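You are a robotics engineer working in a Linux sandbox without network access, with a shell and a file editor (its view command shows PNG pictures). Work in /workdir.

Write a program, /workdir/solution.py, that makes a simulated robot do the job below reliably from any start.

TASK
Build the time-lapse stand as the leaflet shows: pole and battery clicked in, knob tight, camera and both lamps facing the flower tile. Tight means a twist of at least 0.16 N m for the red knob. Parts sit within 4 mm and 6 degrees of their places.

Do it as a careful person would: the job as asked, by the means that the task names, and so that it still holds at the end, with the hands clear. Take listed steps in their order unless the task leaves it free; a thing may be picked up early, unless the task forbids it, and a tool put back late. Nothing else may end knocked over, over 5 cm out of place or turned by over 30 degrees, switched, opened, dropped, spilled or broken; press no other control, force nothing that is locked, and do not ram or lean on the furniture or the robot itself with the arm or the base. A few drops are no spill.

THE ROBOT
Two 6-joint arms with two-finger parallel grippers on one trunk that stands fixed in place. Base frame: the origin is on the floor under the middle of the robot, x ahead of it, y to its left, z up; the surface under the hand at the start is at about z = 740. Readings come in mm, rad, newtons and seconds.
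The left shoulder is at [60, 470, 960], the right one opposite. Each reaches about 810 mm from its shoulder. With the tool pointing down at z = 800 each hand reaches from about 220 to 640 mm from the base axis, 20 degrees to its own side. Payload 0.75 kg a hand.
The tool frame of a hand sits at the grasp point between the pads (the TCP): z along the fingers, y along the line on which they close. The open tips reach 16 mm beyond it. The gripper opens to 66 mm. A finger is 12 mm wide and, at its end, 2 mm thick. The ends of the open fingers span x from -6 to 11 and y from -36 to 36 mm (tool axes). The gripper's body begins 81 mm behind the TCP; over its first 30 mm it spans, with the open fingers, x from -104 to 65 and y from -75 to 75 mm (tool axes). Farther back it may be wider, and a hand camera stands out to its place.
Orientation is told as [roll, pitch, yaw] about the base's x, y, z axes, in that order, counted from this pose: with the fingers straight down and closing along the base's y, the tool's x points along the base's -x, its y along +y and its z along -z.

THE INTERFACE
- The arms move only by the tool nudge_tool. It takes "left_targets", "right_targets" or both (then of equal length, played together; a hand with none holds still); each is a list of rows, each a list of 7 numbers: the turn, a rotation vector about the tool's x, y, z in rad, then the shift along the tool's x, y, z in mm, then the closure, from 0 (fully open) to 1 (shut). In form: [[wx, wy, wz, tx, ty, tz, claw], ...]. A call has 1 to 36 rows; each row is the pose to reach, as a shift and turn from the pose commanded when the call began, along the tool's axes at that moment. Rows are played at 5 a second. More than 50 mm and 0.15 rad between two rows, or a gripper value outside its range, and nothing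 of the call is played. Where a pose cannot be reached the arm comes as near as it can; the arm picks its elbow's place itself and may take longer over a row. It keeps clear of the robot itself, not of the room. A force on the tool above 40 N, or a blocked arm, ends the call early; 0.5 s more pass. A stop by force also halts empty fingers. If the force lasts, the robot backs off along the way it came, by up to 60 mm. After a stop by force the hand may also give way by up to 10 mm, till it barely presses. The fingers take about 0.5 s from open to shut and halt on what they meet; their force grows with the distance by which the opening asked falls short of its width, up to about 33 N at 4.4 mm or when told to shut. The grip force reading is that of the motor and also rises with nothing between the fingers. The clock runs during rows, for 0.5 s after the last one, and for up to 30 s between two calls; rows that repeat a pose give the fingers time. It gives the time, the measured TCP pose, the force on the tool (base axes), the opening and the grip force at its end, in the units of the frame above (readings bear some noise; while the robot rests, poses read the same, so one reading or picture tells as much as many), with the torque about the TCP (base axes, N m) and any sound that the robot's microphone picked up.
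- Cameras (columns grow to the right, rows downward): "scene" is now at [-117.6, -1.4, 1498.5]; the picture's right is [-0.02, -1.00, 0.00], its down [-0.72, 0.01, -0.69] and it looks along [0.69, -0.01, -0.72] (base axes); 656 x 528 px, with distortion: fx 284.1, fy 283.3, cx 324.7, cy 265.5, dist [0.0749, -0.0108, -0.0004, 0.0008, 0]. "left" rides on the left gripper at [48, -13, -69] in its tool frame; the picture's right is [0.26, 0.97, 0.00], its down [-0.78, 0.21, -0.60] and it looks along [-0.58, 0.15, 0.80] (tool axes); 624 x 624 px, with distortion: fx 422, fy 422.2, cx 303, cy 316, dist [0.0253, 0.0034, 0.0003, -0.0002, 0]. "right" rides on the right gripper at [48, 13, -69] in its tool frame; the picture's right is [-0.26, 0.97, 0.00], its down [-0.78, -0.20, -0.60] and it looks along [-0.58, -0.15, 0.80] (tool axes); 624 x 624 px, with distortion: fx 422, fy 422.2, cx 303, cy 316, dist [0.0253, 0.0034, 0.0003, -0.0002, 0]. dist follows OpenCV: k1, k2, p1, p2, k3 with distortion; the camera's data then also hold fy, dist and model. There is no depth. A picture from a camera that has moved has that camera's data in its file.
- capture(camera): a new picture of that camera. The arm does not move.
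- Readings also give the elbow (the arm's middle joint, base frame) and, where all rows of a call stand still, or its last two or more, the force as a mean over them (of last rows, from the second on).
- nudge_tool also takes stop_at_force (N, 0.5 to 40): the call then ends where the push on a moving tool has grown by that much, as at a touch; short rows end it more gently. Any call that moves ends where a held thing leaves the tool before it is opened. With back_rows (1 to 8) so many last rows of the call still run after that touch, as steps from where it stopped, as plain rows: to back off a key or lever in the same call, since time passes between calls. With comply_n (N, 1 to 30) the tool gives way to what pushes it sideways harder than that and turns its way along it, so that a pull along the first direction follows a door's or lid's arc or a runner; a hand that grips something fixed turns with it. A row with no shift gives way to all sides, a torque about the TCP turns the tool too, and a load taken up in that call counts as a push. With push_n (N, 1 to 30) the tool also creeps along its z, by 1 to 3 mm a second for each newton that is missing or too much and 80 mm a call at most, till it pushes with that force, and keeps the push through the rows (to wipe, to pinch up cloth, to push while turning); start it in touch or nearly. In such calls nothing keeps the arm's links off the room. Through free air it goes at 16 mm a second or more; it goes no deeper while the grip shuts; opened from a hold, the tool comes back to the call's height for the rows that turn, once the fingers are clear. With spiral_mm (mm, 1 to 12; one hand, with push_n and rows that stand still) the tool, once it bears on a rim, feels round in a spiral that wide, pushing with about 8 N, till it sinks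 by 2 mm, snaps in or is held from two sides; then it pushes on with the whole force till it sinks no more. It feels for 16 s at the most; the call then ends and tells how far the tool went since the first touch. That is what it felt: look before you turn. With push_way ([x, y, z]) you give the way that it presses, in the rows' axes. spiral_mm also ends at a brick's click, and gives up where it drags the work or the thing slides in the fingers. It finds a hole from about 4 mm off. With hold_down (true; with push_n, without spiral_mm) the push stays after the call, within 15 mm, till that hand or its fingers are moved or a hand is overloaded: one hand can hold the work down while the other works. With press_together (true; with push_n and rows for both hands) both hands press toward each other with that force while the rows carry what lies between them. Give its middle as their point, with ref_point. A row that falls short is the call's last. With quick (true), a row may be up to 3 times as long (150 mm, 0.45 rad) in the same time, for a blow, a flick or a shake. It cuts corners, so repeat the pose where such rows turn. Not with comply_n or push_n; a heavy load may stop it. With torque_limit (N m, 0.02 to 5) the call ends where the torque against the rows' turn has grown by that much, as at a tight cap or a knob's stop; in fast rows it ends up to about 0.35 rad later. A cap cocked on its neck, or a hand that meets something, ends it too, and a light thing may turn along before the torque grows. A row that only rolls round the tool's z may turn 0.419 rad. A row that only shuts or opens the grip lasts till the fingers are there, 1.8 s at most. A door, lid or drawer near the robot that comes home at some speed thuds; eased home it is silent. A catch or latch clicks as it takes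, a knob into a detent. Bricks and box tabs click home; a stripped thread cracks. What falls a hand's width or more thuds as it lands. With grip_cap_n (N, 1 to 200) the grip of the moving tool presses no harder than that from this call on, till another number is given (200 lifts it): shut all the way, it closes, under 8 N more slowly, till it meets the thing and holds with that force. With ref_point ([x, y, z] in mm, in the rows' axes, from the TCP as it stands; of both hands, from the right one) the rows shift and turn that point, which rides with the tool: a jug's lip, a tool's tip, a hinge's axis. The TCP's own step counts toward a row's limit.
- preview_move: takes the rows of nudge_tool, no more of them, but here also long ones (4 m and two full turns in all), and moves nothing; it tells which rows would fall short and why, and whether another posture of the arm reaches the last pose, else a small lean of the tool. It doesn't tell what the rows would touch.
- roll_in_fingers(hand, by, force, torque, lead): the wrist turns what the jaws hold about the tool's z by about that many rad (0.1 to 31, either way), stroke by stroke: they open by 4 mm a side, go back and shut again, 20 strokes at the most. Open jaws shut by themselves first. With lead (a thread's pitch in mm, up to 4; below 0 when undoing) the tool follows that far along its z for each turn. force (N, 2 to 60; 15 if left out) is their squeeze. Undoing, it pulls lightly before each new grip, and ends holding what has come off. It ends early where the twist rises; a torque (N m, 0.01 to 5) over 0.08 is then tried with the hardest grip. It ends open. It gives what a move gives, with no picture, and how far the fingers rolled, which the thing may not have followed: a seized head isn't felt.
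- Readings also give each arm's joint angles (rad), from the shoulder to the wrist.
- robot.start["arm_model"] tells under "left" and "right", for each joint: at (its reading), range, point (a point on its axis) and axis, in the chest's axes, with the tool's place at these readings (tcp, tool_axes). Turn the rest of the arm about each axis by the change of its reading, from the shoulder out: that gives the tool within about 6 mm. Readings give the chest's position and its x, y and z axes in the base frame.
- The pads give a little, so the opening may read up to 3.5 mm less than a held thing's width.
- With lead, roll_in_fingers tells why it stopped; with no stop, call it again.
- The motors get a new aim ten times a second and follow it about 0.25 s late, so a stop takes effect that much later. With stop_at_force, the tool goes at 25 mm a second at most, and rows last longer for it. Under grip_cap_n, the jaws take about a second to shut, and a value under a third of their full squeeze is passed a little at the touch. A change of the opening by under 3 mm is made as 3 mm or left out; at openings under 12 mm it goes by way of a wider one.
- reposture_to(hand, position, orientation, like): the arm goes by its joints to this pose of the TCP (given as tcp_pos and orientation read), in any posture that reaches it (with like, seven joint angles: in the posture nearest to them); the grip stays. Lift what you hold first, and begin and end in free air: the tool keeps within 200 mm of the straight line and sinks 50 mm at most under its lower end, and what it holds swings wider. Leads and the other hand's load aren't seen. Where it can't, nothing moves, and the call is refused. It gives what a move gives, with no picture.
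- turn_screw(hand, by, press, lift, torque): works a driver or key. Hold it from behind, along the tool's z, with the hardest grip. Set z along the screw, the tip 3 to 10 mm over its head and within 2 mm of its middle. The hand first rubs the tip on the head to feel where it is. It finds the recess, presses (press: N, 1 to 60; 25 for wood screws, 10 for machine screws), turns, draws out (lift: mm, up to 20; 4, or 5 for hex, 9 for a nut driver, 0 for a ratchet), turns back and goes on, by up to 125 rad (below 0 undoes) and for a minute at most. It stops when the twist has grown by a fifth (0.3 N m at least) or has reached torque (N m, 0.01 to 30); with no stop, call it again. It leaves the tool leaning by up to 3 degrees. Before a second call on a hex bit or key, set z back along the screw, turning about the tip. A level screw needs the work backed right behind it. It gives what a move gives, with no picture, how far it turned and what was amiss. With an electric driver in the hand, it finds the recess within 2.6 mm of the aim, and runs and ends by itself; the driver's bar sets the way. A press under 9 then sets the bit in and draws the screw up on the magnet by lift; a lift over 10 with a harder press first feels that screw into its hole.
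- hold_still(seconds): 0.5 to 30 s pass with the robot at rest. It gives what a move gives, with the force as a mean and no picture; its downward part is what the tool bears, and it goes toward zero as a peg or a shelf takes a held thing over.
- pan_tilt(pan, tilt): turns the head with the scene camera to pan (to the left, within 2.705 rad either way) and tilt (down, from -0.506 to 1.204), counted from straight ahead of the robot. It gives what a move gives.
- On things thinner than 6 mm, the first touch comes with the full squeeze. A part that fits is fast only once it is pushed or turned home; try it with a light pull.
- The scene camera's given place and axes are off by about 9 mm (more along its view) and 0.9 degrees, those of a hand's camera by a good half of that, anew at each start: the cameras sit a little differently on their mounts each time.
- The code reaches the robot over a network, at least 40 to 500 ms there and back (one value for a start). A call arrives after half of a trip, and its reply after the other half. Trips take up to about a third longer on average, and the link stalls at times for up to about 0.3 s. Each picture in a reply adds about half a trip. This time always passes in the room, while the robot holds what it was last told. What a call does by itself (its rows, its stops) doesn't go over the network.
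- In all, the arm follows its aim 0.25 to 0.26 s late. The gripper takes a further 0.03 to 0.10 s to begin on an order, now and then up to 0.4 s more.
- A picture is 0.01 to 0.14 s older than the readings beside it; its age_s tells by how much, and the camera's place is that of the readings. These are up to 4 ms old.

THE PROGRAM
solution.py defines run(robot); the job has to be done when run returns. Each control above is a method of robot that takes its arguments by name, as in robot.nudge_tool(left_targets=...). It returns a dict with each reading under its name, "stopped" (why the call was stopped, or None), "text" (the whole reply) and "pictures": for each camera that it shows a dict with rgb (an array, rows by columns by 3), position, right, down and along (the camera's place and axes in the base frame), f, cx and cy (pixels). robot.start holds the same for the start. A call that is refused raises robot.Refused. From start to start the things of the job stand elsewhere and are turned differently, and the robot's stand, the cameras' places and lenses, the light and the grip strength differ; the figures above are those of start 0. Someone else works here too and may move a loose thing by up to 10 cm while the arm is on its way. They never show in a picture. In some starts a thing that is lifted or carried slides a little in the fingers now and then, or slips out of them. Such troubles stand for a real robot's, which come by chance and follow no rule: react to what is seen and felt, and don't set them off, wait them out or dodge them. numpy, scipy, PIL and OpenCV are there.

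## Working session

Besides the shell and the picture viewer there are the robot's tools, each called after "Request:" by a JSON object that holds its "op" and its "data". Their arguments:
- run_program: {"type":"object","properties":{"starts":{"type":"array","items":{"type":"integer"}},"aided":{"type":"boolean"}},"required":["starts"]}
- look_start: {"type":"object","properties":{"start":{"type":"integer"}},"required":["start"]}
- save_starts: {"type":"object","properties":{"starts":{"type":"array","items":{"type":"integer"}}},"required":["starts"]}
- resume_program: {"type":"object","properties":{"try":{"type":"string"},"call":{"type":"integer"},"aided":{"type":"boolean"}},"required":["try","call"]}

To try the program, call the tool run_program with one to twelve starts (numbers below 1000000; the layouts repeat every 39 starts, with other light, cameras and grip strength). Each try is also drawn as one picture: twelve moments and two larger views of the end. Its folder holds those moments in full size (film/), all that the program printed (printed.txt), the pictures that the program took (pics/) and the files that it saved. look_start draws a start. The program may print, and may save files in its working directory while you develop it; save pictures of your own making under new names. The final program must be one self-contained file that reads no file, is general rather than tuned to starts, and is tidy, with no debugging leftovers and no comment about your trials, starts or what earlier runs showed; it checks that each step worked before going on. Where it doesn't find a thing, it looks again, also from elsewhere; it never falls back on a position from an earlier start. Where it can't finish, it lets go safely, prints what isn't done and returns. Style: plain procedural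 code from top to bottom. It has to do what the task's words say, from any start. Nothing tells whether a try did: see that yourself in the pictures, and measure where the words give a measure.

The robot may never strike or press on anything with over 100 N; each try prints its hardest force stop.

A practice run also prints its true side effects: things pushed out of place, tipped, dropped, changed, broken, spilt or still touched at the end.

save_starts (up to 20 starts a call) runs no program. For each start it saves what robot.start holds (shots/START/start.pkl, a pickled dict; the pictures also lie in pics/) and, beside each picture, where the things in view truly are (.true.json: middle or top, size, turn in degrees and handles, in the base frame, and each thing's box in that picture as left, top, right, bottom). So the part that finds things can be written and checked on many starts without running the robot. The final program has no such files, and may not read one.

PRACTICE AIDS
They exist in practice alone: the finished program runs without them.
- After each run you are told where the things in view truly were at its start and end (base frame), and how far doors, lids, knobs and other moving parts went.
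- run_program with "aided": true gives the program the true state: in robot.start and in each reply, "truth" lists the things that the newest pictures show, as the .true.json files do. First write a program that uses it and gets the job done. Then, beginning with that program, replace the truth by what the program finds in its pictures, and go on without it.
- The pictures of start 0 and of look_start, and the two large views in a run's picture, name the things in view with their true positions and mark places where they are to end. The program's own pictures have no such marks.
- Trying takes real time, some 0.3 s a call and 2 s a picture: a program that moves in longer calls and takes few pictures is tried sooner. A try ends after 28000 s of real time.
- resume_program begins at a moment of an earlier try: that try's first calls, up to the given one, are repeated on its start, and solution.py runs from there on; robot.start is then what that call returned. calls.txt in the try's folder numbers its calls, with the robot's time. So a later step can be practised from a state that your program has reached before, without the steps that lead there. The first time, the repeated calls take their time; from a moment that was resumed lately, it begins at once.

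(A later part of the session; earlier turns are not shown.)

```bash
cd /workdir; cat src/40_paths.py src/50_vision.py
```

```text
# ---------------------------------------------------------------- free space

HAND_BODY = np.r_[
    np.c_[grid([-22, 22], np.linspace(-75, 75, 9), [-82, -108]), [4] * 36],
    np.c_[grid([-102, -80, -60, -40], [-23, 0, 23], [-92, -135]), [4] * 24],
    np.c_[grid([-15, 15], [-20, 0, 20], [-78]), [3] * 6],
    [[0, 0, z, 38] for z in (-130, -165, -200)]]
HAND_CAMERA = np.c_[grid([43, 64], [-14, 0, 14], [-61, -84]), [3] * 12]
FINGER_SKIN = np.array([(-0.5 - 22.3 * u + a * (10 + 35 * u), 5.9 * u + b * (1.6 + 22.4 * u), 15.8 - 64.4 * u, 2 * u)
                        for u in (0, 0.08, 0.17, 0.28, 0.42, 0.6, 0.8, 1) for a in (0, 0.5, 1) for b in (0, 1)]
                       + [(x, y, -64, 2) for x in (-26, 27) for y in (6, 33)])


def hand_balls(arm, opening):
    """Balls (x, y, z, radius) that cover the hand, in the tool's frame."""
    finger = FINGER_SKIN + [0, opening / 2, 0, 0]
    return np.r_[finger, finger * [1, -1, 1, 1], HAND_BODY, HAND_CAMERA - [0, 13 * arm.side, 0, 0]]


def limb_points(arm, q, tools):
    """Points along the forearm and the outer half of the upper arm."""
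    elbow, wrist = chain(arm, q)[0], apply(tools, -HAND * Z)
    return np.stack([wrist + u * (elbow - wrist) for u in (0.2, 0.35, 0.5, 0.67, 0.83, 1)]
                    + [elbow + u * (arm.shoulder - elbow) for u in (0.25, 0.5)], -2)


def room_left(P, radii, ignore=(), each=False):
    """For each set of balls, or each ball, the least distance to the table, the room and the known things."""
    x, y, z = np.moveaxis(P, -1, 0)
    free = np.minimum.reduce([z - job.floor, np.maximum(x - 185, z - 845), np.maximum(job.back - x, z - 1030),
                              np.maximum(650 - np.abs(y), z - 1000), 860 - x]) - radii
    radii = np.broadcast_to(radii, free.shape)
    for thing in job.things:
        if thing.pose is None or thing in ignore:
            continue
        near = z - radii < apply(thing.pose, thing.shape.corners)[:, 2].max() + 30
        local = apply(inv(thing.pose), P[near])
        gap = norm(np.maximum(np.abs(local - thing.shape.middle) - thing.shape.half, 0))
        close = gap - radii[near] < 30
        gap[close] = np.maximum(outside(thing.shape, local[close]), np.where(gap[close] > 0, gap[close], -99))
        free[near] = np.minimum(free[near], gap - radii[near])
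    return np.minimum(free if each else free.min(-1), 30)


def clearance(arm, q, opening, ignore=(), load=None):
    """How far the arm, and the points of a load in the tool's frame, keep from everything at each of the joints q."""
    tools, balls = tool_pose(arm, q), hand_balls(arm, opening)
    if load is not None:
        balls = np.r_[balls, np.c_[load, np.zeros(len(load))]]
    hand, limbs = apply(tools, balls[:, :3]), limb_points(arm, q, tools)
    P, radii = np.concatenate([hand, limbs], 1), np.r_[balls[:, 3], [42] * limbs.shape[1]]
    free = room_left(P, radii, ignore)
    plain = balls[:, 3] < 10
    own = norm(hand[:, plain, None] - limbs[:, None, 1:3]).min((1, 2)) - 32
    stand = np.maximum(norm(hand[..., :2] - arm.shoulder[:2]) - 110, hand[..., 2] - 1030).min(1)
    return np.minimum.reduce([free, 2 * own, stand])


def apart(arm, q, other):
    """The distance between this arm at each of the joints q and the other arm where it stands."""
    def balls(a, joints):
        tools = tool_pose(a, joints)
        hand = np.array([[0, 0, -15.0], [0, 45, -80], [0, -45, -80], [-65, 0, -115], [30, 0, -85], [0, 0, -170]])
        return np.concatenate([apply(tools, hand), limb_points(a, joints, tools)], -2)
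    return norm(balls(arm, q)[:, :, None] - balls(other, other.q)).min((1, 2)) - 110


def other_arm(arm):
    return job.arms[arm is job.arms[0]]


def load_points(arm):
    if arm.held is None:
        return None
    return apply(arm.grip, np.r_[some(arm.held.shape.points, 70), some(arm.held.shape.corners, 24)])


def free_at(arm, q):
    """The clearance of the arm as it is, with what it holds, at each of the joints q."""
    return np.minimum(clearance(arm, q, arm.opening, [arm.held], load_points(arm)), apart(arm, q, other_arm(arm)))


def raised(arm, q):
    """Postures above q that can serve as way points."""
    M = tool_pose(arm, q)
    inward = unit((arm.shoulder - M[:3, 3]) * [1, 1, 0])
    moves = [up * Z + back * inward for up, back in ((40, 0), (90, 0), (90, 50), (160, 30), (230, 90))]
    above, margin = solve(arm, shift(moves + [-70 * M[:3, 2]]) @ M)
    return [q] + list(above[margin > -0.02])


def route(arm, goal):
    """A short way through joint readings to the goal that keeps clear of everything."""
    ends = np.array([arm.q, goal])
    end_points, end_room = tool_pose(arm, ends)[:, :3, 3], free_at(arm, ends)
    weights = np.array([450, 450, 350, 130, 180, 110])
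    known = {}

    def spare(a, b):
        key = tuple(np.r_[a, b])
        if key not in known:
            q = np.linspace(a, b, int(norm((b - a) * weights) / 14) + 2)
            from_ends = norm(tool_pose(arm, q)[:, None, :3, 3] - end_points)
            known[key] = (free_at(arm, q) - np.minimum((end_room + 0.25 * from_ends).min(1), 28)).min()
        return known[key]

    high = np.r_[(arm.q[0] + goal[0]) / 2, arm.rest[1:5], goal[5]]
    ways = [[arm.q, a] + via + [b, goal] for a in raised(arm, arm.q) for b in raised(arm, goal)
            for via in ([], [high], [arm.rest])]
    best, most = None, -12
    for way in sorted(ways, key=lambda w: norm(np.diff(w, axis=0) * weights).sum()):
        least = 0
        for a, b in zip(way, way[1:]):
            if least > most:
                least = min(least, spare(a, b))
        if least > most:
            best, most = way, least
        if most > -2:
            break
    if best is None:
        raise Trouble('no free way for the %s arm' % arm.name)
    return [b for a, b in zip(best, best[1:]) if np.abs(b - a).max() > 1e-9] or [goal]


def travel(arm, goal):
    """Takes the arm through free air to these joint readings."""
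    other = other_arm(arm)
    if apart(arm, np.linspace(arm.q, goal, 12), other).min() < 40 and np.abs(other.q - other.rest).max() > 0.1:
        park(other)
    way = route(arm, goal)
    arm.goal = tool_pose(arm, goal)
    stopped = play(arm, way, 28 if arm.held else 40)
    if stopped:
        arm.goal = tool_pose(arm)
        raise Trouble('the %s arm was stopped on its way: %s' % (arm.name, stopped))


def park(arm):
    if np.abs(arm.q - arm.rest).max() > 0.1:
        arm.goal = tool_pose(arm, arm.rest)
        play(arm, route(arm, arm.rest), 40)


# ---------------------------------------------------------------- measuring in pictures

def make_view(arm, picture):
    """A picture without lens distortion, with what the arm was doing when it was taken."""
    K = np.array([[picture['f'], 0, picture['cx']], [0, picture['fy'], picture['cy']], [0, 0, 1]])
    maps = cv2.initUndistortRectifyMap(K, np.array(picture['dist']), None, K, picture['rgb'].shape[1::-1], cv2.CV_32F)
    image = cv2.remap(picture['rgb'].astype(np.float32), *maps, cv2.INTER_LINEAR, borderMode=cv2.BORDER_REPLICATE)
    view = Record(arm=arm, K=K, image=cv2.GaussianBlur(image, (0, 0), 0.5), opening=arm.opening, maps={},
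                           q=joints_for(arm, camera_pose(picture) @ inv(arm.camera)))
    locate_view(view)
    return view


def locate_view(view):
    """Places the view by the arm's readings. Its slack is the covariance of that place, as a twist about pivot."""
    view.pose = tool_pose(view.arm, view.q) @ view.arm.mount
    view.pivot, view.slack = view.pose[:3, 3], np.diag(np.repeat(view.arm.doubt, 3) ** 2)


def snapshot(arm):
    view = make_view(arm, job.robot.capture(camera=arm.name)['pictures'][arm.name])
    arm.q = view.q
    return view


def project(view, C):
    """Pixels of points in the camera's frame."""
    return C[..., :2] / np.maximum(C[..., 2:], 1.0) * np.diag(view.K)[:2] + view.K[:2, 2]


def in_picture(view, pixels, border=4):
    return ((pixels > border) & (pixels < np.array(view.image.shape[1::-1]) - border - 1)).all(-1)


def sample(image, pixels):
    flat = pixels.astype(np.float32).reshape(len(pixels), -1, 2)
    values = [cv2.remap(image, part, None, cv2.INTER_LINEAR, borderMode=cv2.BORDER_REPLICATE)
              for part in np.split(flat, range(30000, len(flat), 30000))]
    return np.concatenate(values).reshape(pixels.shape[:-1] + image.shape[2:])


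def blockers(view, ignore):
    """The shapes that may hide something in this view, with their poses in the camera's frame."""
    return [(finger_shape(view.opening), inv(view.arm.mount))] + [
        (t.shape, inv(view.pose) @ t.pose) for t in job.things if t.pose is not None and t not in ignore]


def unhidden(C, shapes):
    """Which points in the camera's frame none of the shapes hides."""
    seen = np.ones(len(C), bool)
    for shape, M in shapes:
        middle, reach = apply(M, shape.middle), norm(shape.half)
        near = seen & (norm(np.cross(unit(C), middle)) < reach) & (norm(C) > norm(middle) - reach)
        if near.any():
            seen[near] = ~hidden(shape, inv(M)[:3, 3], apply(inv(M), C[near] - 4 * unit(C[near])), 0.7)
    return seen


def visible_edges(shape, M, view, shapes):
    """Points, directions and weights of the edges of a shape that show when it is at M in the camera's frame."""
    eye = inv(M)[:3, 3]
    ray = unit(eye - shape.points)
    front1, front2 = (shape.n1 * ray).sum(1) > 0, (shape.n2 * ray).sum(1) > 0
    outline = front1 != front2
    out, side = unit(shape.n1 + shape.n2), unit(np.cross(shape.along, ray))
    side *= np.sign((side * out).sum(1))[:, None]
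    P = shape.points + shape.radius[:, None] * np.where(outline[:, None], side, out)
    C = apply(M, P)
    shown = front1 & front2 & ~shape.smooth | outline & ~shape.hollow
    i = np.flatnonzero(shown & (C[:, 2] > 15) & in_picture(view, project(view, C))
                       & (np.abs((ray * shape.along).sum(1)) < 0.97))
    i = i[~hidden(shape, eye, P[i] + (0.25 + 0.45 * shape.radius[i, None]) * out[i])]
    i = i[unhidden(C[i], shapes)]
    weights = np.where(outline, 1, np.where(shape.radius > 1.1, 0.1, 0.6)) * np.where(shape.hollow, 0.3, 1)
    return P[i], shape.along[i], weights[i]


def edge_candidates(view, pixels, along, reach):
    """Offsets and strengths of the picture's edges across each pixel, and the directions across."""
    across = along[:, ::-1] * [1, -1]
    offsets = np.arange(-reach - 1, reach + 1.01, 0.5)
    profile = sample(view.image, pixels[:, None, None] + offsets[:, None, None] * across[:, None, None]
                     + np.array([[-1.5], [0], [1.5]]) * along[:, None, None]).mean(2)
    step = np.sqrt(((profile[:, 4:] - profile[:, :-4]) ** 2).mean(2))
    before, here, after = step[:, :-2], step[:, 1:-1], step[:, 2:]
    fine = np.clip(0.25 * (before - after) / np.minimum(before - 2 * here + after, -1e-6), -0.5, 0.5)
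    step = step * 8 / np.sqrt((profile[:, 4:] + profile[:, :-4]).mean(2) / 2 + 8)
    size = step[:, 1:-1]
    strength = size ** 2 / (size ** 2 + 25) * np.sqrt(size / np.maximum(step.max(1, keepdims=True), 1e-6))
    return offsets[3:-3] + fine, strength * ((here >= before) & (here > after)), across


def slack_at(view, centre, size):
    """The view's slack as a twist about centre. Blur makes a thing of this size seem nearer or farther, too."""
    offset = centre - view.pivot
    A = np.eye(6)
    A[3:, :3] = np.cross(np.eye(3), offset).T
    deeper = np.r_[0, 0, 0, offset] * norm(offset) / (1.3 * view.K[0, 0] * size) * (view.slack[0, 0] > 1e-8)
    return A @ view.slack @ A.T + np.outer(deeper, deeper)


def fit(shape, start, views, spread, ignore=(), blurs=(5, 3, 2, 1.2, 0.8), shapes=None):
    """Moves a shape from the pose start till its edges lie on those in the views.

    spread is how far it may be off, as a turn and a shift along the room's axes. Each view may be off by its slack.
    Gives the pose, the share of edges that were found (score), and for each view the pose that suits it best.
    """
    centre = apply(start, shape.middle)
    prior = np.diag(1 / np.array(spread, float) ** 2)
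    x = np.zeros(6)
    parts = [Record(view=v, x=np.zeros(6), shapes=blockers(v, ignore) if shapes is None else shapes, score=0.0,
                    tie=np.linalg.inv(slack_at(v, centre, norm(shape.half)))) for v in views]
    for width in blurs:
        for p in parts:
            p.blur = width * np.clip(240 / norm(centre - p.view.pivot), 1, 2.2)
            M = twist(p.x, centre) @ start
            local = inv(p.view.pose) @ M
            P, along, p.weights = visible_edges(shape, local, p.view, p.shapes)
            p.information = np.zeros((6, 6))
            if len(P) < 8:
                p.weights = p.weights[:0]
                continue
            C = apply(local, P)
            pixels = project(p.view, C)
            along = unit(project(p.view, apply(local, P + 0.3 * along)) - pixels)
            p.offsets, p.strength, across = edge_candidates(p.view, pixels, along, int(2.5 * p.blur + 1.5))
            push = p.view.K[0, 0] / C[:, 2:] * np.c_[across, -(across * C[:, :2]).sum(1) / C[:, 2]]
            push = push @ p.view.pose[:3, :3].T
            p.J = np.c_[np.cross(apply(M, P) - apply(M, shape.middle), push), push]
            p.offsets += (p.J @ p.x)[:, None]
        used = [p for p in parts if len(p.weights)]
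        for _ in range(4):
            A, b = prior.copy(), np.zeros(6)
            for p in used:
                match = p.strength * np.exp(-0.5 * ((p.offsets - (p.J @ p.x)[:, None]) / p.blur) ** 2)
                total = match.sum(1)
                weights = 0.3 / p.blur ** 2 * p.weights * total / (total + 0.15)
                p.information = p.J.T @ (weights[:, None] * p.J)
                p.pull = p.J.T @ (weights * (match * p.offsets).sum(1) / (total + 1e-9))
                p.covariance = np.linalg.inv(p.information + p.tie)
                p.score = p.weights @ np.minimum(1.5 * match.max(1), 1) / p.weights.sum()
                A += p.tie @ p.covariance @ p.information
                b += p.tie @ p.covariance @ p.pull
            x = np.linalg.solve(A, b)
            for p in parts:
                p.x = p.covariance @ (p.pull + p.tie @ x) if len(p.weights) else x
    for p in parts:
        p.pose, p.amount = twist(p.x, centre) @ start, p.weights.sum()
    amount = sum(p.amount for p in parts)
    return Record(pose=twist(x, centre) @ start, covariance=np.linalg.inv(A), parts=parts, amount=amount,
                           centre=centre + x[3:], score=sum(p.score * p.amount for p in parts) / (amount + 1e-9))


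def edge_map(view, blur):
    """For twelve directions, how near each pixel is to an edge of that direction."""
    if blur not in view.maps:
        image = cv2.GaussianBlur(np.sqrt(view.image + 8) * 16, (0, 0), 0.8)
        gx, gy = cv2.Sobel(image, cv2.CV_32F, 1, 0) / 4, cv2.Sobel(image, cv2.CV_32F, 0, 1) / 4
        xx, xy, yy = (gx * gx).mean(2), (gx * gy).mean(2), (gy * gy).mean(2)
        angle, strength = 0.5 * np.arctan2(2 * xy, xx - yy), (xx + yy) / (xx + yy + 25)
        disc = cv2.getStructuringElement(cv2.MORPH_ELLIPSE, (2 * blur + 1, 2 * blur + 1))
        layers = [cv2.GaussianBlur(cv2.dilate(strength * np.cos(angle - k * np.pi / 12) ** 16, disc), (0, 0),
                                   blur / 2 + 0.3) for k in range(12)]
        view.maps[blur] = np.array([layer - 0.7 * cv2.blur(layer, (41, 41)) for layer in layers], np.float16)
    return view.maps[blur]


def edge_match(view, P, along, poses, blur=4):
    """How well edge points lie on the picture's edges at each of many poses in the camera's frame."""
    pixels = project(view, apply(poses, P))
    way = project(view, apply(poses, P + along)) - pixels
    layer = np.round(np.arctan2(way[..., 0], -way[..., 1]) * 12 / np.pi).astype(int) % 12
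    inside = in_picture(view, pixels, 0)
    u, v = np.moveaxis(np.round(pixels).astype(int), -1, 0) * inside
    return (edge_map(view, blur)[layer, v, u] * inside).mean(-1, dtype=float)


def sharp_edges(shape, M, view, shapes, count=120):
    P, along, weights = visible_edges(shape, M, view, shapes)
    chosen = some(np.flatnonzero(weights > 0.4), count)
    return P[chosen], along[chosen]


def find_mount(arm, views):
    """Measures how the camera sits on the hand, from the edges of the open fingers."""
    shape, start = finger_shape(OPEN), inv(arm.camera)
    fixed = [Record(**{**vars(v), 'pose': EYE, 'pivot': np.zeros(3), 'slack': 1e-9 * np.eye(6)})
             for v in views]
    poses = shift(grid(*[np.arange(-12, 12.1, 1.5)] * 2, np.arange(-21, 22, 3))) @ start
    match = sum(edge_match(v, *sharp_edges(shape, start, v, []), poses) for v in views)
    fits = [fit(shape, poses[i], fixed, [0.002] * 3 + [6] * 3, shapes=[]) for i in np.argsort(-match)[:3]]
    best = max(fits, key=lambda f: f.score)
    arm.mount = inv(best.pose)
    return best.score


def viewpoints(arm, target, distance, lowest=0.8):
    """Joint readings from which the camera has the target in plain sight, and the directions in which it looks."""
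    count = 900
    around, spin = job.random.uniform(-np.pi, np.pi, (2, count))
    down = np.arcsin(job.random.uniform(np.sin(lowest), 1, count))
    cameras = (shift(target) @ turn(Z, around) @ turn(Y, np.pi / 2 + down) @ turn(Z, spin)
               @ shift(-distance * Z) @ turn(X, -0.19))
    tools = cameras @ inv(arm.mount)
    q, margin = solve(arm, tools)
    keep = np.flatnonzero((margin > 0.06) & (tools[:, 2, 2] < -0.3) & (np.abs(q[:, 3]) < 1.7) & (q[:, 4] > 0.4))
    for thing in job.things:
        if thing.pose is not None and outside(thing.shape, apply(inv(thing.pose), target)) > 12:
            local = inv(thing.pose)
            keep = keep[~hidden(thing.shape, apply(local, target), apply(local, cameras[keep, :3, 3]), 6)]
    keep = keep[clearance(arm, q[keep], arm.opening, [arm.held], load_points(arm)) > 22]
    return q[keep], unit(target - cameras[keep, :3, 3])
```

```bash
cd /workdir; cat src/60_finding.py src/62_calibrate.py src/64_survey.py
```

```text
# ---------------------------------------------------------------- finding things by colour and shape

# Against the table's colour: log(red / green), log(blue / green), their spreads, least and most log brightness.
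COLOURS = np.array([(0.05, 0.0, 0.11, 0.11, -5, -0.45), (0.07, -0.04, 0.04, 0.06, -0.45, 2),
                    (0.74, -0.72, 0.2, 0.35, -2, 2), (1.15, -0.1, 0.4, 0.2, -3, 2), (-0.17, -0.13, 0.07, 0.08, -2, 0.3),
                    (0.06, -0.07, 0.13, 0.13, 0.2, 2), (0.25, -0.34, 0.1, 0.14, -1.1, 1),
                    (0.08, -0.05, 0.045, 0.06, -0.1, 2), (0, 0, 0.04, 0.05, -0.6, 0.5)], np.float32)
CELL = 3.0
CORNER = np.array([150, -620, TABLE])
CELLS = (415, 230)
LEVELS = np.r_[0:48:4, 48:190:9]
# The ways in which a thing may lie, as turns from upright.
FLAT, TIPPED = [EYE], [turn(X, a * np.pi / 2) for a in (1, -1, 2)] + [turn(Y, np.pi / 2)]
RESTS = {
    'base': FLAT, 'lamp board': FLAT, 'boom board': FLAT, 'leaflet': FLAT,
    'battery': [EYE, turn(X, np.pi / 2), turn(Y, np.pi / 2)],
    'tile': [EYE, turn(X, np.pi / 2)],
    'lamp': [EYE, turn(X, 1.43), turn(X, -np.pi / 2), turn(Y, 1.4), turn(Y, -1.4)],
    'pole': [EYE, turn(X, np.pi / 2)],
    'boom': [EYE, turn(X, 2.95), turn(Y, np.pi / 2), turn(Y, -np.pi / 2)],
    'knob': [EYE, turn(X, np.pi), turn(X, np.pi / 2), turn(X, 0.92)],
    'camera': [EYE, turn(X, np.pi), turn(X, np.pi / 2), turn(X, 0.6), turn(Y, 0.45), turn(Y, np.pi / 2)],
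    'weight': [EYE, turn(X, np.pi / 2)],
}


def named(name):
    return next(thing for thing in job.things if thing.name == name)


def chroma(view):
    logs = np.log(cv2.blur(view.image, (3, 3)) + 2)
    return np.dstack([logs[..., 0] - logs[..., 1], logs[..., 2] - logs[..., 1], logs[..., 1]])


def learn_table_colour(arm, views):
    """The table's colour in this arm's camera: the commonest greyish colour on the table's plane."""
    P = np.c_[grid(np.arange(330, 620, 6), np.arange(-560, 560, 6)), [TABLE] * 49 * 187]
    seen = []
    for view in views:
        C = apply(inv(view.pose), P)
        pixels = project(view, C)
        seen.append(sample(chroma(view), pixels[in_picture(view, pixels) & unhidden(C, blockers(view, ())[:1])]))
    seen = np.concatenate(seen)
    seen = seen[norm(seen[:, :2] - [-0.05, 0.03]) < 0.16]
    arm.table_colour = np.median(seen[seen[:, 2] > np.percentile(seen[:, 2], 85) - 0.4], 0)


def tints(view):
    """The view's colours against that of the table."""
    if 'tints' not in view.maps:
        c = chroma(view) - view.arm.table_colour
        table = c[..., 2][(norm(c[..., :2]) < 0.035) & (np.abs(c[..., 2]) < 0.45)]
        c[..., 2] -= np.median(table) if len(table) > 8000 else 0
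        view.maps['tints'] = c.astype(np.float16)
    return view.maps['tints'].astype(np.float32)


def likeness(c, colour):
    a, b, spread_a, spread_b, low, high = np.moveaxis(COLOURS[colour], -1, 0)
    off = ((c[..., 0] - a) / spread_a) ** 2 + ((c[..., 1] - b) / spread_b) ** 2
    return np.clip(np.minimum(c[..., 2] - low, high - c[..., 2]) / 0.2 + 0.5, 0, 1) / (1 + off * off)


def skin_score(thing, result):
    """How well the surface of a fitted thing has its colours. A part of no colour must not have the main one."""
    shape, values = thing.shape, [[0.0]]
    for part in result.parts:
        local = inv(part.view.pose) @ part.pose
        eye, C = inv(local)[:3, 3], apply(local, shape.skin)
        pixels = project(part.view, C)
        seen = ((shape.skin_normals * unit(eye - shape.skin)).sum(1) > 0.3) & in_picture(part.view, pixels)
        seen &= ~hidden(shape, eye, shape.skin + 0.3 * shape.skin_normals) & unhidden(C, part.shapes)
        if seen.any():
            plain = shape.skin_colours[seen] == NONE
            like = likeness(sample(tints(part.view), pixels[seen]), np.where(plain, shape.colour, shape.skin_colours[seen]))
            values.append(np.where(plain, 0.7 - 0.7 * like, like))
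    return np.concatenate(values).mean()


def silhouette(view, solids):
    """The pixels that solids cover, each given with its pose in the camera's frame."""
    mask = np.zeros(view.image.shape[:2], np.uint8)
    for solid, M in solids:
        C = apply(M, solid.rings.reshape(-1, 3))
        if C[:, 2].max() > 5:
            pixels = np.clip(project(view, np.c_[C[:, :2], np.maximum(C[:, 2], 5)]), -5000, 5000)
            cv2.fillConvexPoly(mask, cv2.convexHull(pixels.round().astype(np.int32)), 1)
    return cv2.dilate(mask, np.ones((5, 5), np.uint8))


def evidence(views, colour, ignore):
    """For each cell of the space over the table, how many of the views that see it show this colour there.

    What a known thing of that colour explains counts against it.
    """
    sums = np.zeros((len(LEVELS), *CELLS, 2), np.float32)
    for view in views:
        shapes = blockers(view, ignore)
        clear = 1 - silhouette(view, [(s, shapes[0][1]) for s in shapes[0][0].solids])
        known = silhouette(view, [(s, M) for shape, M in shapes[1:] for s in shape.solids
                                  if s.colour == colour or colour in (METAL, WHITE) and shape.colour in (WHITE, PAPER)])
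        both = np.dstack([likeness(tints(view), colour) * clear * (1 - known), clear * (1 - 0.6 * known)]).astype(np.float32)
        to_camera = inv(view.pose)[:3]
        for k, level in enumerate(LEVELS):
            H = view.K @ np.c_[to_camera[:, :2] * CELL, to_camera @ np.r_[CORNER + level * Z, 1]]
            layer = cv2.warpPerspective(both, H, CELLS[::-1], flags=cv2.INTER_LINEAR | cv2.WARP_INVERSE_MAP)
            layer[H[2, 0] * np.arange(CELLS[1]) + H[2, 1] * np.arange(CELLS[0])[:, None] + H[2, 2] < 40] = 0
            sums[k] += layer
    return sums[..., 0] / (sums[..., 1] + 0.25), sums[..., 1]


def look_up(volume, P):
    column, row = np.moveaxis(np.round((P[..., :2] - CORNER[:2]) / CELL).astype(int), -1, 0)
    level = np.searchsorted((LEVELS[1:] + LEVELS[:-1]) / 2, P[..., 2] - TABLE)
    return volume[level, row.clip(0, CELLS[0] - 1), column.clip(0, CELLS[1] - 1)]


def surface_height(P, ignore=()):
    """The height of the table, board or base top under each point."""
    height = np.full(P.shape[:-1], TABLE)
    for thing in job.things:
        if thing.pose is not None and thing.name in ('base', 'lamp board', 'boom board') and thing not in ignore:
            inside = (np.abs(apply(inv(thing.pose), np.c_[P[..., :2], height]))[:, :2] < thing.shape.half[:2]).all(1)
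            height[inside] = TABLE + (20 if thing.name == 'base' else 6)
    return height


def resting(shape, rest):
    """The pose of a shape that lies on z = 0 in this way, with its middle over the origin."""
    M = rest @ shift(-shape.middle)
    return shift(-apply(M, shape.corners)[:, 2].min() * Z) @ M


def surround(shape, M):
    """Points beside a shape at M, level with its inside, in its own frame."""
    P = apply(M, np.concatenate([P for _, P in shape.filling]))
    around = (P[:, None] + apply(turn(Z, np.arange(8) * np.pi / 4), 13 * X)).reshape(-1, 3)
    gap = np.min([outside(shape, apply(inv(M), around + up * Z)) for up in (-12, 0, 12)], 0)
    return apply(inv(M), some(around[gap > 4], 50))


def colour_score(shape, volumes, M, ring):
    inside = sum(look_up(volumes[c], apply(M, P)).sum(-1) for c, P in shape.filling)
    inside = inside / sum(len(P) for _, P in shape.filling)
    return inside - 0.6 * look_up(volumes[shape.colour], apply(M, ring)).mean(-1)


def guesses(thing, volumes, near, reach):
    """The poses at which the thing's colours are best found, a few for each way of lying."""
    shape, size = thing.shape, norm(thing.shape.half[:2])
    step = np.clip(size / 11, 4, 12)
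    places = grid(np.arange(220, 830, step), np.arange(-560, 560, step), [0])
    places = places[norm(places[:, :2] - near[:2]) < reach]
    places[:, 2] = surface_height(places, [thing])
    for other in job.things:
        if other.name == 'leaflet' and other.pose is not None and other is not thing:
            places = places[(np.abs(apply(inv(other.pose), places))[:, :2] > other.shape.half[:2]).any(1)]
    found = []
    for rest in RESTS[thing.name]:
        M = resting(shape, rest)
        ring = surround(shape, M)
        core = apply(M, dict(shape.filling)[shape.colour]).mean(0)
        level = look_up(volumes[shape.colour], places + core[2] * Z)
        spots = places[np.argsort(-level)[:min(700, (level > 0.25).sum())]]
        if not len(spots):
            continue
        angles = np.arange(0, 2 * np.pi, np.pi / 15)
        poses = (shift(spots)[:, None] @ turn(Z, angles) @ shift(-core * [1, 1, 0]) @ M).reshape(-1, 4, 4)
        scores = np.concatenate([colour_score(shape, volumes, part, ring) for part in np.array_split(poses, 8)])
        for _ in range(4):
            best = poses[scores.argmax()]
            centre = apply(best, shape.middle)
            scores[(norm(apply(poses, shape.middle) - centre) < 0.4 * size)
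                   & (np.abs(rotvec(poses @ inv(best))[:, 2]) < 0.7)] = -1
            for spread in (1.0, 0.5):
                steps = job.random.normal(size=(150, 6)) * [0, 0, 0.1, step, step, 2] * spread
                tries = twist(steps, centre) @ best
                values = colour_score(shape, volumes, tries, ring)
                best = tries[values.argmax()]
            found.append((values.max(), best))
    return sorted(found, key=lambda g: -g[0])


def best_views(thing, M, views, count):
    """The views that show the most of a thing at M from the nearest."""
    P = apply(M, some(thing.shape.points, 40))

    def worth(view):
        C = apply(inv(view.pose), P)
        seen = in_picture(view, project(view, C)) & (C[:, 2] > 20) & unhidden(C, blockers(view, [thing]))
        return seen.mean() ** 2 / norm(C).mean()
    return sorted(views, key=worth, reverse=True)[:count]


def slid(thing, M, views, reach, swing):
    """M, slid by up to reach and turned by up to swing on the table till its edges match best."""
    for step, span, angle in ((8, reach, swing), (3, 10, 0.05)):
        edges = [(v, sharp_edges(thing.shape, inv(v.pose) @ M, v, blockers(v, [thing])[:step < 8], 80)) for v in views]
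        places = np.arange(-span, span + 1, step)
        moves = grid([0], [0], np.arange(-angle, angle + 1e-6, step / 190), places, places, [0])
        poses = twist(moves, apply(M, thing.shape.middle)) @ M
        match = [sum(len(e[0]) * edge_match(v, *e, inv(v.pose) @ part) for v, e in edges if len(e[0]))
                 + np.zeros(len(part)) for part in np.array_split(poses, len(poses) // 3000 + 1)]
        M = poses[np.concatenate(match).argmax()]
    return M


def spun(thing, centre, views):
    """For each way of lying, the pose near centre at which the edges match best."""
    floor = np.r_[centre[:2], surface_height(centre[None], [thing])]
    moves = shift(grid(*[np.arange(-24, 25, 3)] * 2, [0]))
    for rest in RESTS[thing.name]:
        found = []
        for angle in np.arange(0, 2 * np.pi, np.pi / 14):
            M = shift(floor) @ turn(Z, angle) @ resting(thing.shape, rest)
            edges = [(v, sharp_edges(thing.shape, inv(v.pose) @ M, v, blockers(v, [thing])[:1], 60)) for v in views]
            match = sum(edge_match(v, *e, inv(v.pose) @ moves @ M) for v, e in edges if len(e[0]) > 20)
            found.append((np.max(match), moves[np.argmax(match)] @ M))
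        yield from [M for _, M in sorted(found, key=lambda f: -f[0])[:2]]


def search(thing, views, near=np.zeros(3), reach=2000):
    """Looks for a thing in the views. Gives the best fit, with its quality between 0 and 1, or None."""
    shape, large = thing.shape, RESTS[thing.name] is FLAT
    volumes = {c: evidence(views, c, [thing])[0] for c, _ in shape.filling}
    found = guesses(thing, volumes, near, reach)
    top = max([0.1] + [value for value, _ in found])
    starts = [M for value, M in found[:12] if value > 0.45 * top]
    if thing.name == 'leaflet':
        starts = [on_table(740, y, -np.pi / 2) for y in (-160, 0, 160)]
    elif large:
        starts = [M @ turn(Z, k * np.pi / 2) for M in starts[:1] for k in range(4)]

    def examine(M):
        chosen = best_views(thing, M, views, 4)
        if large:
            M = slid(thing, M, chosen, *((100, 0.5) if thing.name == 'leaflet' else (56, 0.34)))
        spread = [0.004, 0.004, 0.15, 12, 12, 1] if large else [0.25] * 3 + [8] * 3
        result = fit(shape, M, chosen, spread, [thing], (7, 5, 3, 2, 1.2, 1))
        result.colour = max(0.0, colour_score(shape, volumes, result.pose, surround(shape, result.pose)))
        sunk = TABLE - apply(result.pose, shape.corners)[:, 2].min()
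        shown = min(1.0, result.amount / (0.12 * len(shape.points) * len(chosen)))
        result.skin = skin_score(thing, result)
        result.quality = (result.score * (shown * (result.skin + 0.05)) ** 0.5 * (0.7 if sunk > 7 else 1)
                          * ((result.colour + 0.05) / (top + 0.05)) ** 0.25)
        return result

    if thing.name == 'pole':
        best = examine(named('lamp board').pose @ shift([-45, 70, 6]))
        if best.score > 0.55 and tilt(best.pose) < 0.1:
            return best
    best = max(map(examine, starts), key=lambda f: f.quality, default=None)
    if best is not None and best.score < 0.82 and not large:
        more = spun(thing, best.centre, best_views(thing, best.pose, views, 3))
        best = max([best, *map(examine, more)], key=lambda f: f.quality)
    return best


def lights_side(battery, views):
    """Turns the battery's pose so that its lights are on top. Tells whether the views show which side that is."""
    patch = np.c_[grid(np.arange(-21, 22, 1.5), np.arange(-7.5, 8, 1.5)), [36] * 29 * 11]
    flipped = battery.pose @ shift(36 * Z) @ turn(X, np.pi)
    votes = [0.0]
    for sign, M in ((1, battery.pose), (-1, flipped)):
        for view in views:
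            local = inv(view.pose) @ M
            C = apply(local, patch)
            facing = -local[:3, 2] @ unit(C.mean(0))
            if facing > 0.35 and in_picture(view, project(view, C)).all() and unhidden(C, blockers(view, [battery])).all():
                red = sample(tints(view), project(view, C))[:, 0]
                lights = np.abs(patch[:, :2]).max(1) < 15
                dip = np.median(red) - np.percentile(red[lights & (np.abs(patch[:, 1]) < 5)], 8)
                votes.append(sign * facing * 300 / norm(C.mean(0)) * np.clip((dip - 0.17) / 0.12, -1, 2))
    if sum(votes) < 0:
        battery.pose = flipped
    return abs(sum(votes)) > 0.6
# ---------------------------------------------------------------- calibrating the arms

def sight(view, thing, wide):
    """Fits a known thing in one view whose own place is in doubt by up to wide rad."""
    local = inv(view.pose) @ thing.pose
    P, along = sharp_edges(thing.shape, local, view, blockers(view, [thing])[:1])
    if len(P) < 20:
        return None
    steps = np.arange(-wide, wide + 1e-6, 0.012)
    turns = grid(steps, steps, np.linspace(-0.7, 0.7, 5) * wide)
    match = edge_match(view, P, along, turn(turns) @ local)
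    fits = []
    for _ in range(3):
        best = turns[match.argmax()]
        match[norm(turns - best) < 0.03] = -1
        loose = Record(**{**vars(view), 'pose': view.pose @ turn(-best),
                                   'slack': np.diag(np.repeat([0.05, 20.0], 3) ** 2)})
        result = fit(thing.shape, thing.pose, [loose], [1e-4] * 6, [thing], (7, 5, 3, 2, 1.2, 0.8))
        fits.append((result.score * result.amount ** 0.3, result.score, inv(loose.pose) @ result.parts[0].pose))
        if result.score > 0.85:
            break
    _, score, local = max(fits, key=lambda f: f[0])
    return Record(q=view.q, local=local, score=score)


def on_table(x, y, angle):
    return shift([x, y, TABLE]) @ turn(Z, angle)


def calibrate(base):
    """Finds both arms' errors and the base's pose from all sightings of the base."""
    def misses(x):
        out = [x[3:] / np.tile(CALIBRATION_SPREAD, 2)]
        for arm, errors in zip(job.arms, x[3:].reshape(2, -1)):
            if arm.sightings:
                cameras = tool_pose(arm, np.array([s.q for s in arm.sightings]), errors) @ arm.mount
                seen = cameras @ np.array([s.local for s in arm.sightings])
                out.append((untwist(inv(on_table(*x[:3])) @ seen) / np.repeat([0.004, 1.2], 3)).ravel())
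        return np.concatenate(out)

    start = np.r_[base.pose[:2, 3], heading(base.pose), job.arms[0].errors, job.arms[1].errors]
    scale = np.r_[5, 5, 0.01, np.tile(CALIBRATION_SPREAD, 2)]
    x = least_squares(misses, start, x_scale=scale, loss='soft_l1', f_scale=2.5).x
    base.pose = on_table(*x[:3])
    for arm, errors in zip(job.arms, x[3:].reshape(2, -1)):
        arm.errors = errors
        arm.goal = tool_pose(arm, arm.aim)
        arm.doubt = (0.005, 1.5) if len(arm.sightings) > 3 else (0.03, 6.0)


# ---------------------------------------------------------------- looking round

PARTS = ['battery', 'knob', 'tile', 'camera', 'boom', 'pole', 'lamp', 'lamp', 'weight']
# The least edge score and surface score at which a fit is believed.
LEAST = {'pole': (0.5, 0.0), 'lamp board': (0.45, 0.4), 'weight': (0.62, 0.25), 'tile': (0.68, 0.25),
         'camera': (0.62, 0.25), 'leaflet': (0.6, 0.2)}


def middle(thing):
    return apply(thing.pose, thing.shape.middle)


def nearest_arm(point):
    return job.arms[int(point[1] < 0)]


def look(arm, target, distance, earlier=(), lowest=0.9, bend=0.0):
    """Takes a picture of the target, from above or unlike the earlier ones. bend values unlike joint angles."""
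    target = np.asarray(target, float)
    if arm.held is None and arm.opening < OPEN - 3:
        set_opening(arm, OPEN)
    for scale in (1, 1.25, 0.8, 1.6, 2):
        q, ways = viewpoints(arm, target, distance * scale, lowest)
        if len(q):
            break
    else:
        raise Trouble('the %s camera has no free view of %s' % (arm.name, target.round()))
    unlike = [norm(ways - unit(target - v.pivot)) + bend * norm((q - v.q) * [2, 2, 2, 1, 1, 0.5]) for v in earlier]
    worth = (np.min(unlike, 0) if earlier else -2 * ways[:, 2]) - 0.1 * np.abs(q - arm.q).max(1)
    travel(arm, q[worth.argmax()])
    return snapshot(arm)


def look_round(arm, target, distance, count, earlier=(), lowest=0.9):
    views = list(earlier)
    for _ in range(count):
        views.append(look(arm, target, distance, views, lowest))
    return views


def believed(thing, result):
    score, skin = LEAST.get(thing.name, (0.68, 0.35))
    return result is not None and result.score > score and result.skin >= skin and result.amount > 12


def measure(thing, views, spread=(0.06, 3.0)):
    """Fits a thing near where it is thought to be. Gives the fit, or None if the thing is not there."""
    spread = [0.003, 0.003, spread[0], spread[1], spread[1], 0.7] if RESTS[thing.name] is FLAT else np.repeat(spread, 3)
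    result = fit(thing.shape, thing.pose, views, spread, [thing])
    result.skin = skin_score(thing, result)
    return result if believed(thing, result) else None


def place_at(thing, M):
    """Notes a thing's pose. What is built on it goes along."""
    for other in job.things:
        if other.seat is thing:
            place_at(other, M @ inv(thing.pose) @ other.pose)
    thing.pose = M


def calibrate_arm(arm, base):
    """Measures the camera's mount and the arm's errors from views of the base in many postures."""
    views = [snapshot(arm), look(arm, [490, 20 * arm.side, TABLE], 450)]
    find_mount(arm, views)
    learn_table_colour(arm, views)
    del views[0]
    for attempt in range(14):
        locate_view(views[-1])
        if base.pose is None:
            result = search(base, views[-1:], np.array([490, 0]), 260)
            base.pose = result.pose if result is not None and result.score > 0.6 else None
        sighting = base.pose is not None and sight(views[-1], base, 0.13 if len(arm.sightings) < 3 else 0.05)
        views[-1].maps.clear()
        if sighting and sighting.score > 0.75:
            arm.sightings.append(sighting)
            calibrate(base)
        elif not job.arms[0].sightings:
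            base.pose = None
        if len(arm.sightings) == 7:
            return [v for v in views if not locate_view(v)]
        if base.pose is None:
            views.append(look(arm, [490, 0, TABLE], 450, views))
        else:
            views.append(look(arm, middle(base), 300 + 50 * (attempt % 2), views, 0.75, 3.0))
    raise Trouble('the base was not seen well by the %s camera' % arm.name)


def table_edge(views):
    """How far ahead the table begins."""
    top, seen = evidence(views, TOP, ())
    weights = np.minimum(seen[0, 70:-70, :75], 1)
    profile = (top[0, 70:-70, :75] * weights).sum(0) / (weights.sum(0) + 5)
    return CORNER[0] + CELL * (np.convolve(profile, [1] * 8 + [-1] * 8, 'valid').argmax() + 7.5)


def survey():
    """Calibrates both arms and finds every thing on the table."""
    job.things = [Record(name=name, shape=SHAPES[name], pose=None, seat=None, failures=[])
                  for name in ['base', 'lamp board', 'boom board', 'leaflet'] + PARTS]
    for arm in job.arms:
        park(arm)
    of_base, of_side = [], {}
    for arm in job.arms:
        of_base += calibrate_arm(arm, named('base'))
        y = 270 * arm.side
        of_side[arm.side] = look_round(arm, [470, y, TABLE], 400, 3) + [look(arm, [x, y, TABLE], 380) for x in (630, 360)]
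        travel(arm, solve(arm, shift([330, 200 * arm.side, 1100]) @ turn(Z, -0.3 * arm.side) @ turn(Y, np.pi - 0.3))[0])
        of_side[arm.side] += [snapshot(arm), of_base[-7]]
        park(arm)
    both = of_side[1] + of_side[-1]
    for view in both:
        locate_view(view)
    job.edge = table_edge(both)
    for thing in job.things[1:]:
        side = -1 if thing.name in ('boom board', 'tile', 'camera', 'boom') else 1
        if thing.name == 'leaflet':
            result = search(thing, both)
        else:
            result = search(thing, of_side[side], np.array([470, 280 * side]), 220 if 'board' in thing.name else 400)
        if believed(thing, result):
            thing.pose = result.pose
    if named('leaflet').pose is not None:
        job.back = 860
    job.floor = TABLE
```

```bash
cd /workdir; cat src/70_planning.py src/80_handling.py; cat solution.py
```

```text
# ---------------------------------------------------------------- choosing grasps

def level(angle):
    return np.array([np.cos(angle), np.sin(angle), 0])


# Where a thing can be held: the point between the pads, the closing line, the width there,
# how far the finger tips reach past the point, and a cost.
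HOLDS = {
    'base': [((0, 65, 39), axis, 36.1, 8, 0) for axis in (X, Y)]
            + [((x, -40, 32), axis, 28.1, 7, 0.2) for x in (-102, 102) for axis in (X, Y)],
    'battery': [((0, 0, 25), Y, 26, 9, 0), ((0, 0, 18), Y, 26, 9, 0.1), ((0, 0, 18), Z, 36, 9, 0.2),
                ((0, 0, 23), X, 56, 8, 0.7), ((0, 0, 18), X, 56, 8, 0.8), ((0, 0, 28), X, 56, 8, 0.9),
                ((18, 0, 18), Y, 26, 9, 0.6), ((-18, 0, 18), Y, 26, 9, 0.6)],
    'tile': [((0, 0, 12), axis, 56, 5.5, 0.3) for axis in (X, Y)]
            + [(18 * level(a) + 8 * Z, Z, 16, 9, 1) for a in np.arange(4) * np.pi / 2],
    'lamp': [((0, 0, z), axis, 18, 8, cost) for z, cost in ((38, 0.5), (52, 0.2), (66, 0)) for axis in (X, Y)]
            + [(apply(LAMP_HEAD, -3 * Z), X, 44, 8, 0.4), (apply(LAMP_HEAD, 4 * Z), LAMP_HEAD[:3, 1], 13.7, 9, 0.7)],
    'pole': [((0, 0, z), axis, 26, 9, cost) for z, cost in ((70, 0.3), (100, 0.1), (127, 0)) for axis in (X, Y)]
            + [((0, 0, 153), axis, 16, 8, 0.4) for axis in (X, Y)],
    'boom': [((0, 0, 13), X, 32, 9, 0), ((0, -32, 10), X, 22, 7, 1.2), ((0, 0, 22), Y, 32, 4.5, 2)],
    'knob': [((0, 0, 19), level(a + np.pi / 6), 35.3, 8, 0) for a in LOBES[:3]]
            + [((0, 0, 19), level(a), 39, 8, 0.8) for a in LOBES[:3]] + [((0, 0, 12), Z, 24.7, 6, 1.5)],
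    'camera': [((0, 0, 28), Y, 40, 8, 0), ((0, 0, 23), Y, 40, 9, 0.1), ((0, 0, 28), X, 56, 8, 0.7),
               ((0, 0, 23), X, 56, 8, 0.8)] + [((x, 0, 23), Z, 26.8, 8, 1) for x in (-20, 20)],
    'weight': [((0, 0, 12), level(a), 38, 8, 0) for a in np.arange(6) * np.pi / 6]
              + [(12 * level(a) + 10 * Z, Z, 20, 6, 1) for a in LOBES],
}
PAD_X, TIP = 4.0, 15.8
STAND_OFF, LIFT = 45.0, 40.0
NEVER = 1e3
GRASPS = {}


def grasps_of(thing):
    """All poses of the tool in a thing's frame at which the hand fits round it, with their widths and costs."""
    if thing.name not in GRASPS:
        rows = []
        for point, axis, width, bite, cost in HOLDS[thing.name]:
            along = unit(np.cross(axis, Z if abs(axis[2]) < 0.9 else X))
            fingers, balls = finger_shape(width + 2), [hand_balls(arm, width + 2) for arm in job.arms]
            for closing in (axis, -axis):
                frame = shift(point)
                frame[:3, :3] = np.array([along, closing, np.cross(along, closing)]).T
                for G in frame @ turn(Y, np.radians(np.arange(0, 360, 7.5))) @ shift([-PAD_X, 0, bite - TIP]):
                    inside = apply(inv(G), thing.shape.points)
                    if (all((outside(thing.shape, apply(G, b[:, :3])) > b[:, 3]).all() for b in balls)
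                            and outside(fingers, inside).min() > 0):
                        rows.append((G, width, cost))
        GRASPS[thing.name] = Record(poses=np.array([r[0] for r in rows]), widths=np.array([r[1] for r in rows]),
                                    costs=np.array([r[2] for r in rows]))
    return GRASPS[thing.name]


def reach_cost(arm, tools):
    """How awkward tool poses are for the arm, and its joints there."""
    q, margin = solve(arm, tools)
    cost = 0.06 / np.maximum(margin, 0.01) + 1.2 * (1 - tools[..., 2, 2] ** 2) + 0.15 * q[..., 3] ** 2
    return np.where(margin > 0.02, cost, NEVER), q


def grasp_room(arm, tools, opening, ignore):
    """The room round the hand at each pose; it counts for less the farther it is from the finger tips."""
    balls = hand_balls(arm, opening)
    scale = 1 + np.maximum(10 - balls[:, 2], 0) / 45
    room = (room_left(apply(tools, balls[:, :3]), balls[:, 3], ignore, each=True) / scale).min(-1)
    edges = np.concatenate([apply(t.pose, t.shape.points) for t in job.things if t.pose is not None and t not in ignore])
    edges = edges[norm(edges - tools[:, :3, 3].mean(0)) < 120]
    open_ones = np.flatnonzero(room > 0)
    if len(edges) and len(open_ones):
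        gaps = outside(finger_shape(opening), apply(inv(tools[open_ones]), edges[:: len(edges) // 400 + 1]))
        room[open_ones] = np.minimum(room[open_ones], gaps.min(-1))
    return room


def room_cost(arm, thing, M, chosen, ignore=()):
    """What it costs, in room and reach on the way in and out, to hold a thing at M with these grasps."""
    grasps = grasps_of(thing)
    tools, widths = M @ grasps.poses[chosen], grasps.widths[chosen]
    back, above = tools @ shift(-STAND_OFF * Z), shift(LIFT * Z) @ tools
    room = np.full(len(tools), 30.0)
    for width in set(widths):
        for poses, opening in ((tools, gape(width)), (tools, width), (tools @ shift(-20 * Z), gape(width)),
                               (back, OPEN), (above, width)):
            i = np.flatnonzero((widths == width) & (room > 0.8))
            if len(i):
                room[i] = np.minimum(room[i], grasp_room(arm, poses[i], opening, [thing, *ignore]))
    q, margin = solve(arm, np.array([tools, back, above]))
    limbs = room_left(limb_points(arm, q[0], tools), 42.0, [thing])
    good = (room > 0.8) & (limbs > 10) & (margin.min(0) > -0.03) & (np.ptp(q, axis=0).max(-1) < 0.9)
    return np.where(good, 2.5 / (np.maximum(room, 0) + 0.3) + 10 * np.maximum(0.04 - margin.min(0), 0), NEVER)


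def gape(width):
    return min(width + 11, OPEN)


def plan_moves(thing, goals, stops=(), ignore=()):
    """The cheapest way of bringing a thing to one of the goal places, by way of up to three of the stops.

    Gives its cost and its moves, each an arm, a grasp and a place.
    """
    grasps = grasps_of(thing)
    places = [Record(pose=thing.pose, cost=0.0), *goals, *stops]
    poses, risks = np.array([p.pose for p in places]), np.array([p.cost for p in places])
    count = len(grasps.poses)
    costs = np.full((len(places), 2, count), NEVER, np.float32)
    p, g = np.nonzero(poses[:, 2, :3] @ grasps.poses[:, :3, 2].T < -0.35)
    for a, arm in enumerate(job.arms):
        near = norm(poses[p, :3, 3] - arm.shoulder) < 850
        costs[p[near], a, g[near]] = reach_cost(arm, poses[p[near]] @ grasps.poses[g[near]])[0]
    for i, goal in enumerate(goals):
        costs[1 + i] += goal.fussy(poses[1 + i] @ grasps.poses)
    costs[0] += np.array([penalty(thing, arm, grasps) for arm in job.arms])
    examined = set()
    flat, each = costs.reshape(len(places), -1), np.tile(grasps.costs, 2) + 2
    for _ in range(400):
        arrive, steps = np.r_[0, [NEVER] * (len(places) - 1)], []
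        for _ in range(4 if len(stops) else 1):
            lifted = arrive[:, None] + flat
            source = lifted.argmin(0)
            lowered = lifted.min(0) + each + flat
            arrive = lowered.min(1) + risks
            arrive[0] = NEVER
            steps.append((arrive.copy(), lowered.argmin(1), source))
            arrive[1:1 + len(goals)] = NEVER
        total, last, end = min((s[0][1 + i], k, 1 + i) for k, s in enumerate(steps) for i in range(len(goals)))
        if total >= NEVER:
            break
        moves, doubtful = [], set()
        for _, grasp, source in steps[last::-1]:
            a, g = divmod(grasp[end], count)
            moves.insert(0, Record(arm=job.arms[a], grasp=g, place=places[end]))
            doubtful |= {(end, a), (source[grasp[end]], a)} - examined
            end = source[grasp[end]]
        if not doubtful:
            return total, moves
        for i, a in doubtful:
            chosen = np.flatnonzero(costs[i, a] < NEVER)
            costs[i, a, chosen] += room_cost(job.arms[a], thing, poses[i], chosen, ignore)
        examined |= doubtful
    return NEVER, []


def penalty(thing, arm, grasps):
    """What is added to grasps like those that have failed on this thing."""
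    extra = np.zeros(len(grasps.poses))
    for failed_arm, failed in thing.failures:
        alike = np.abs(grasps.poses[:, :3, 1] @ grasps.poses[failed, :3, 1]) > 0.9
        alike &= norm(grasps.poses[:, :3, 3] - grasps.poses[failed, :3, 3]) < 8
        extra += alike * (0.7 + 0.5 * (failed_arm is arm) * (grasps.poses[:, :3, 0] @ grasps.poses[failed, :3, 0] > 0.9))
    return extra
# ---------------------------------------------------------------- picking up and putting down

def measure_grip(arm, view, spread):
    """Measures how the held thing sits in the fingers. Tells whether it was found there."""
    fixed = Record(**{**vars(view), 'pose': arm.mount, 'pivot': arm.mount[:3, 3], 'slack': 1e-9 * np.eye(6)})
    result = fit(arm.held.shape, arm.grip, [fixed], spread * np.array([0.02, 0.08, 0.02, 3, 0.7, 3]),
                 shapes=blockers(view, job.things))
    arm.grip_score = result.score
    if result.score > 0.5 and result.amount > 15:
        arm.grip = result.pose
        return True
    return False


def take(arm, thing, index):
    """Closes the fingers on a thing, after a last look at it."""
    grasps = grasps_of(thing)
    G, width = grasps.poses[index], grasps.widths[index]
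    set_opening(arm, OPEN)
    travel(arm, solve(arm, thing.pose @ G @ shift(-STAND_OFF * Z))[0])
    result = measure(thing, [snapshot(arm)], (0.04, 2.0))
    if result is None:
        raise Trouble('the %s is not where it was' % thing.name)
    seen = result.parts[0].pose
    place_at(thing, result.pose)
    M = seen @ G
    arm.claw = 1 - gape(width) / OPEN
    settle(arm, M @ shift(-22 * Z), 1.0, 3.0)
    settle(arm, M, 0.8, 1.5)
    grip = inv(tool_pose(arm)) @ seen
    set_opening(arm, 0)
    if not -4.5 < arm.opening - width < 2.5:
        raise Trouble('the fingers did not close on the %s' % thing.name)
    slide = untwist(grip @ G) * [0, 1, 0, 1, 0, 1]
    arm.held, arm.grip = thing, twist(slide) @ inv(G)
import sys; sys.path.insert(0,'/workdir/dev')
from wrap import *
def run(robot):
    restore(robot,'/workdir/runs/017_start0/ck_pole.pkl')
    arm=job.arms[0]
    glide(arm,shift(25*Z)@arm.goal); glide(arm,shift([-30,30,45])@arm.goal)
    qc=joints_for(arm,arm.command)
    def go(): send(arm,chain(arm,qc)[1][None],comply_n=30)
    go(); go(); log(job.reading['text'][-400:])
    for j,steps in ((0,[1]*7+[-1]*10),(4,[2]*7+[-2]*9),(3,[2]*5+[-2]*8),(1,[5]*12+[1]*4),(2,[4]*10+[-4]*12)):
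        q0=arm.q.copy(); c0=qc.copy(); out=[]; oth=[]
        for s in steps:
            qc[j]+=s*1e-3; go(); out.append((arm.q-q0)[j]*1e3); oth.append((arm.q-q0)*1e3)
        log('joint',j,'q-c',((q0-c0)*1e3).round(1)); log(' cmd',np.cumsum(steps).tolist()); log(' got',np.round(out,1).tolist()); log(' others',np.ptp(oth,axis=0).round(1))
```

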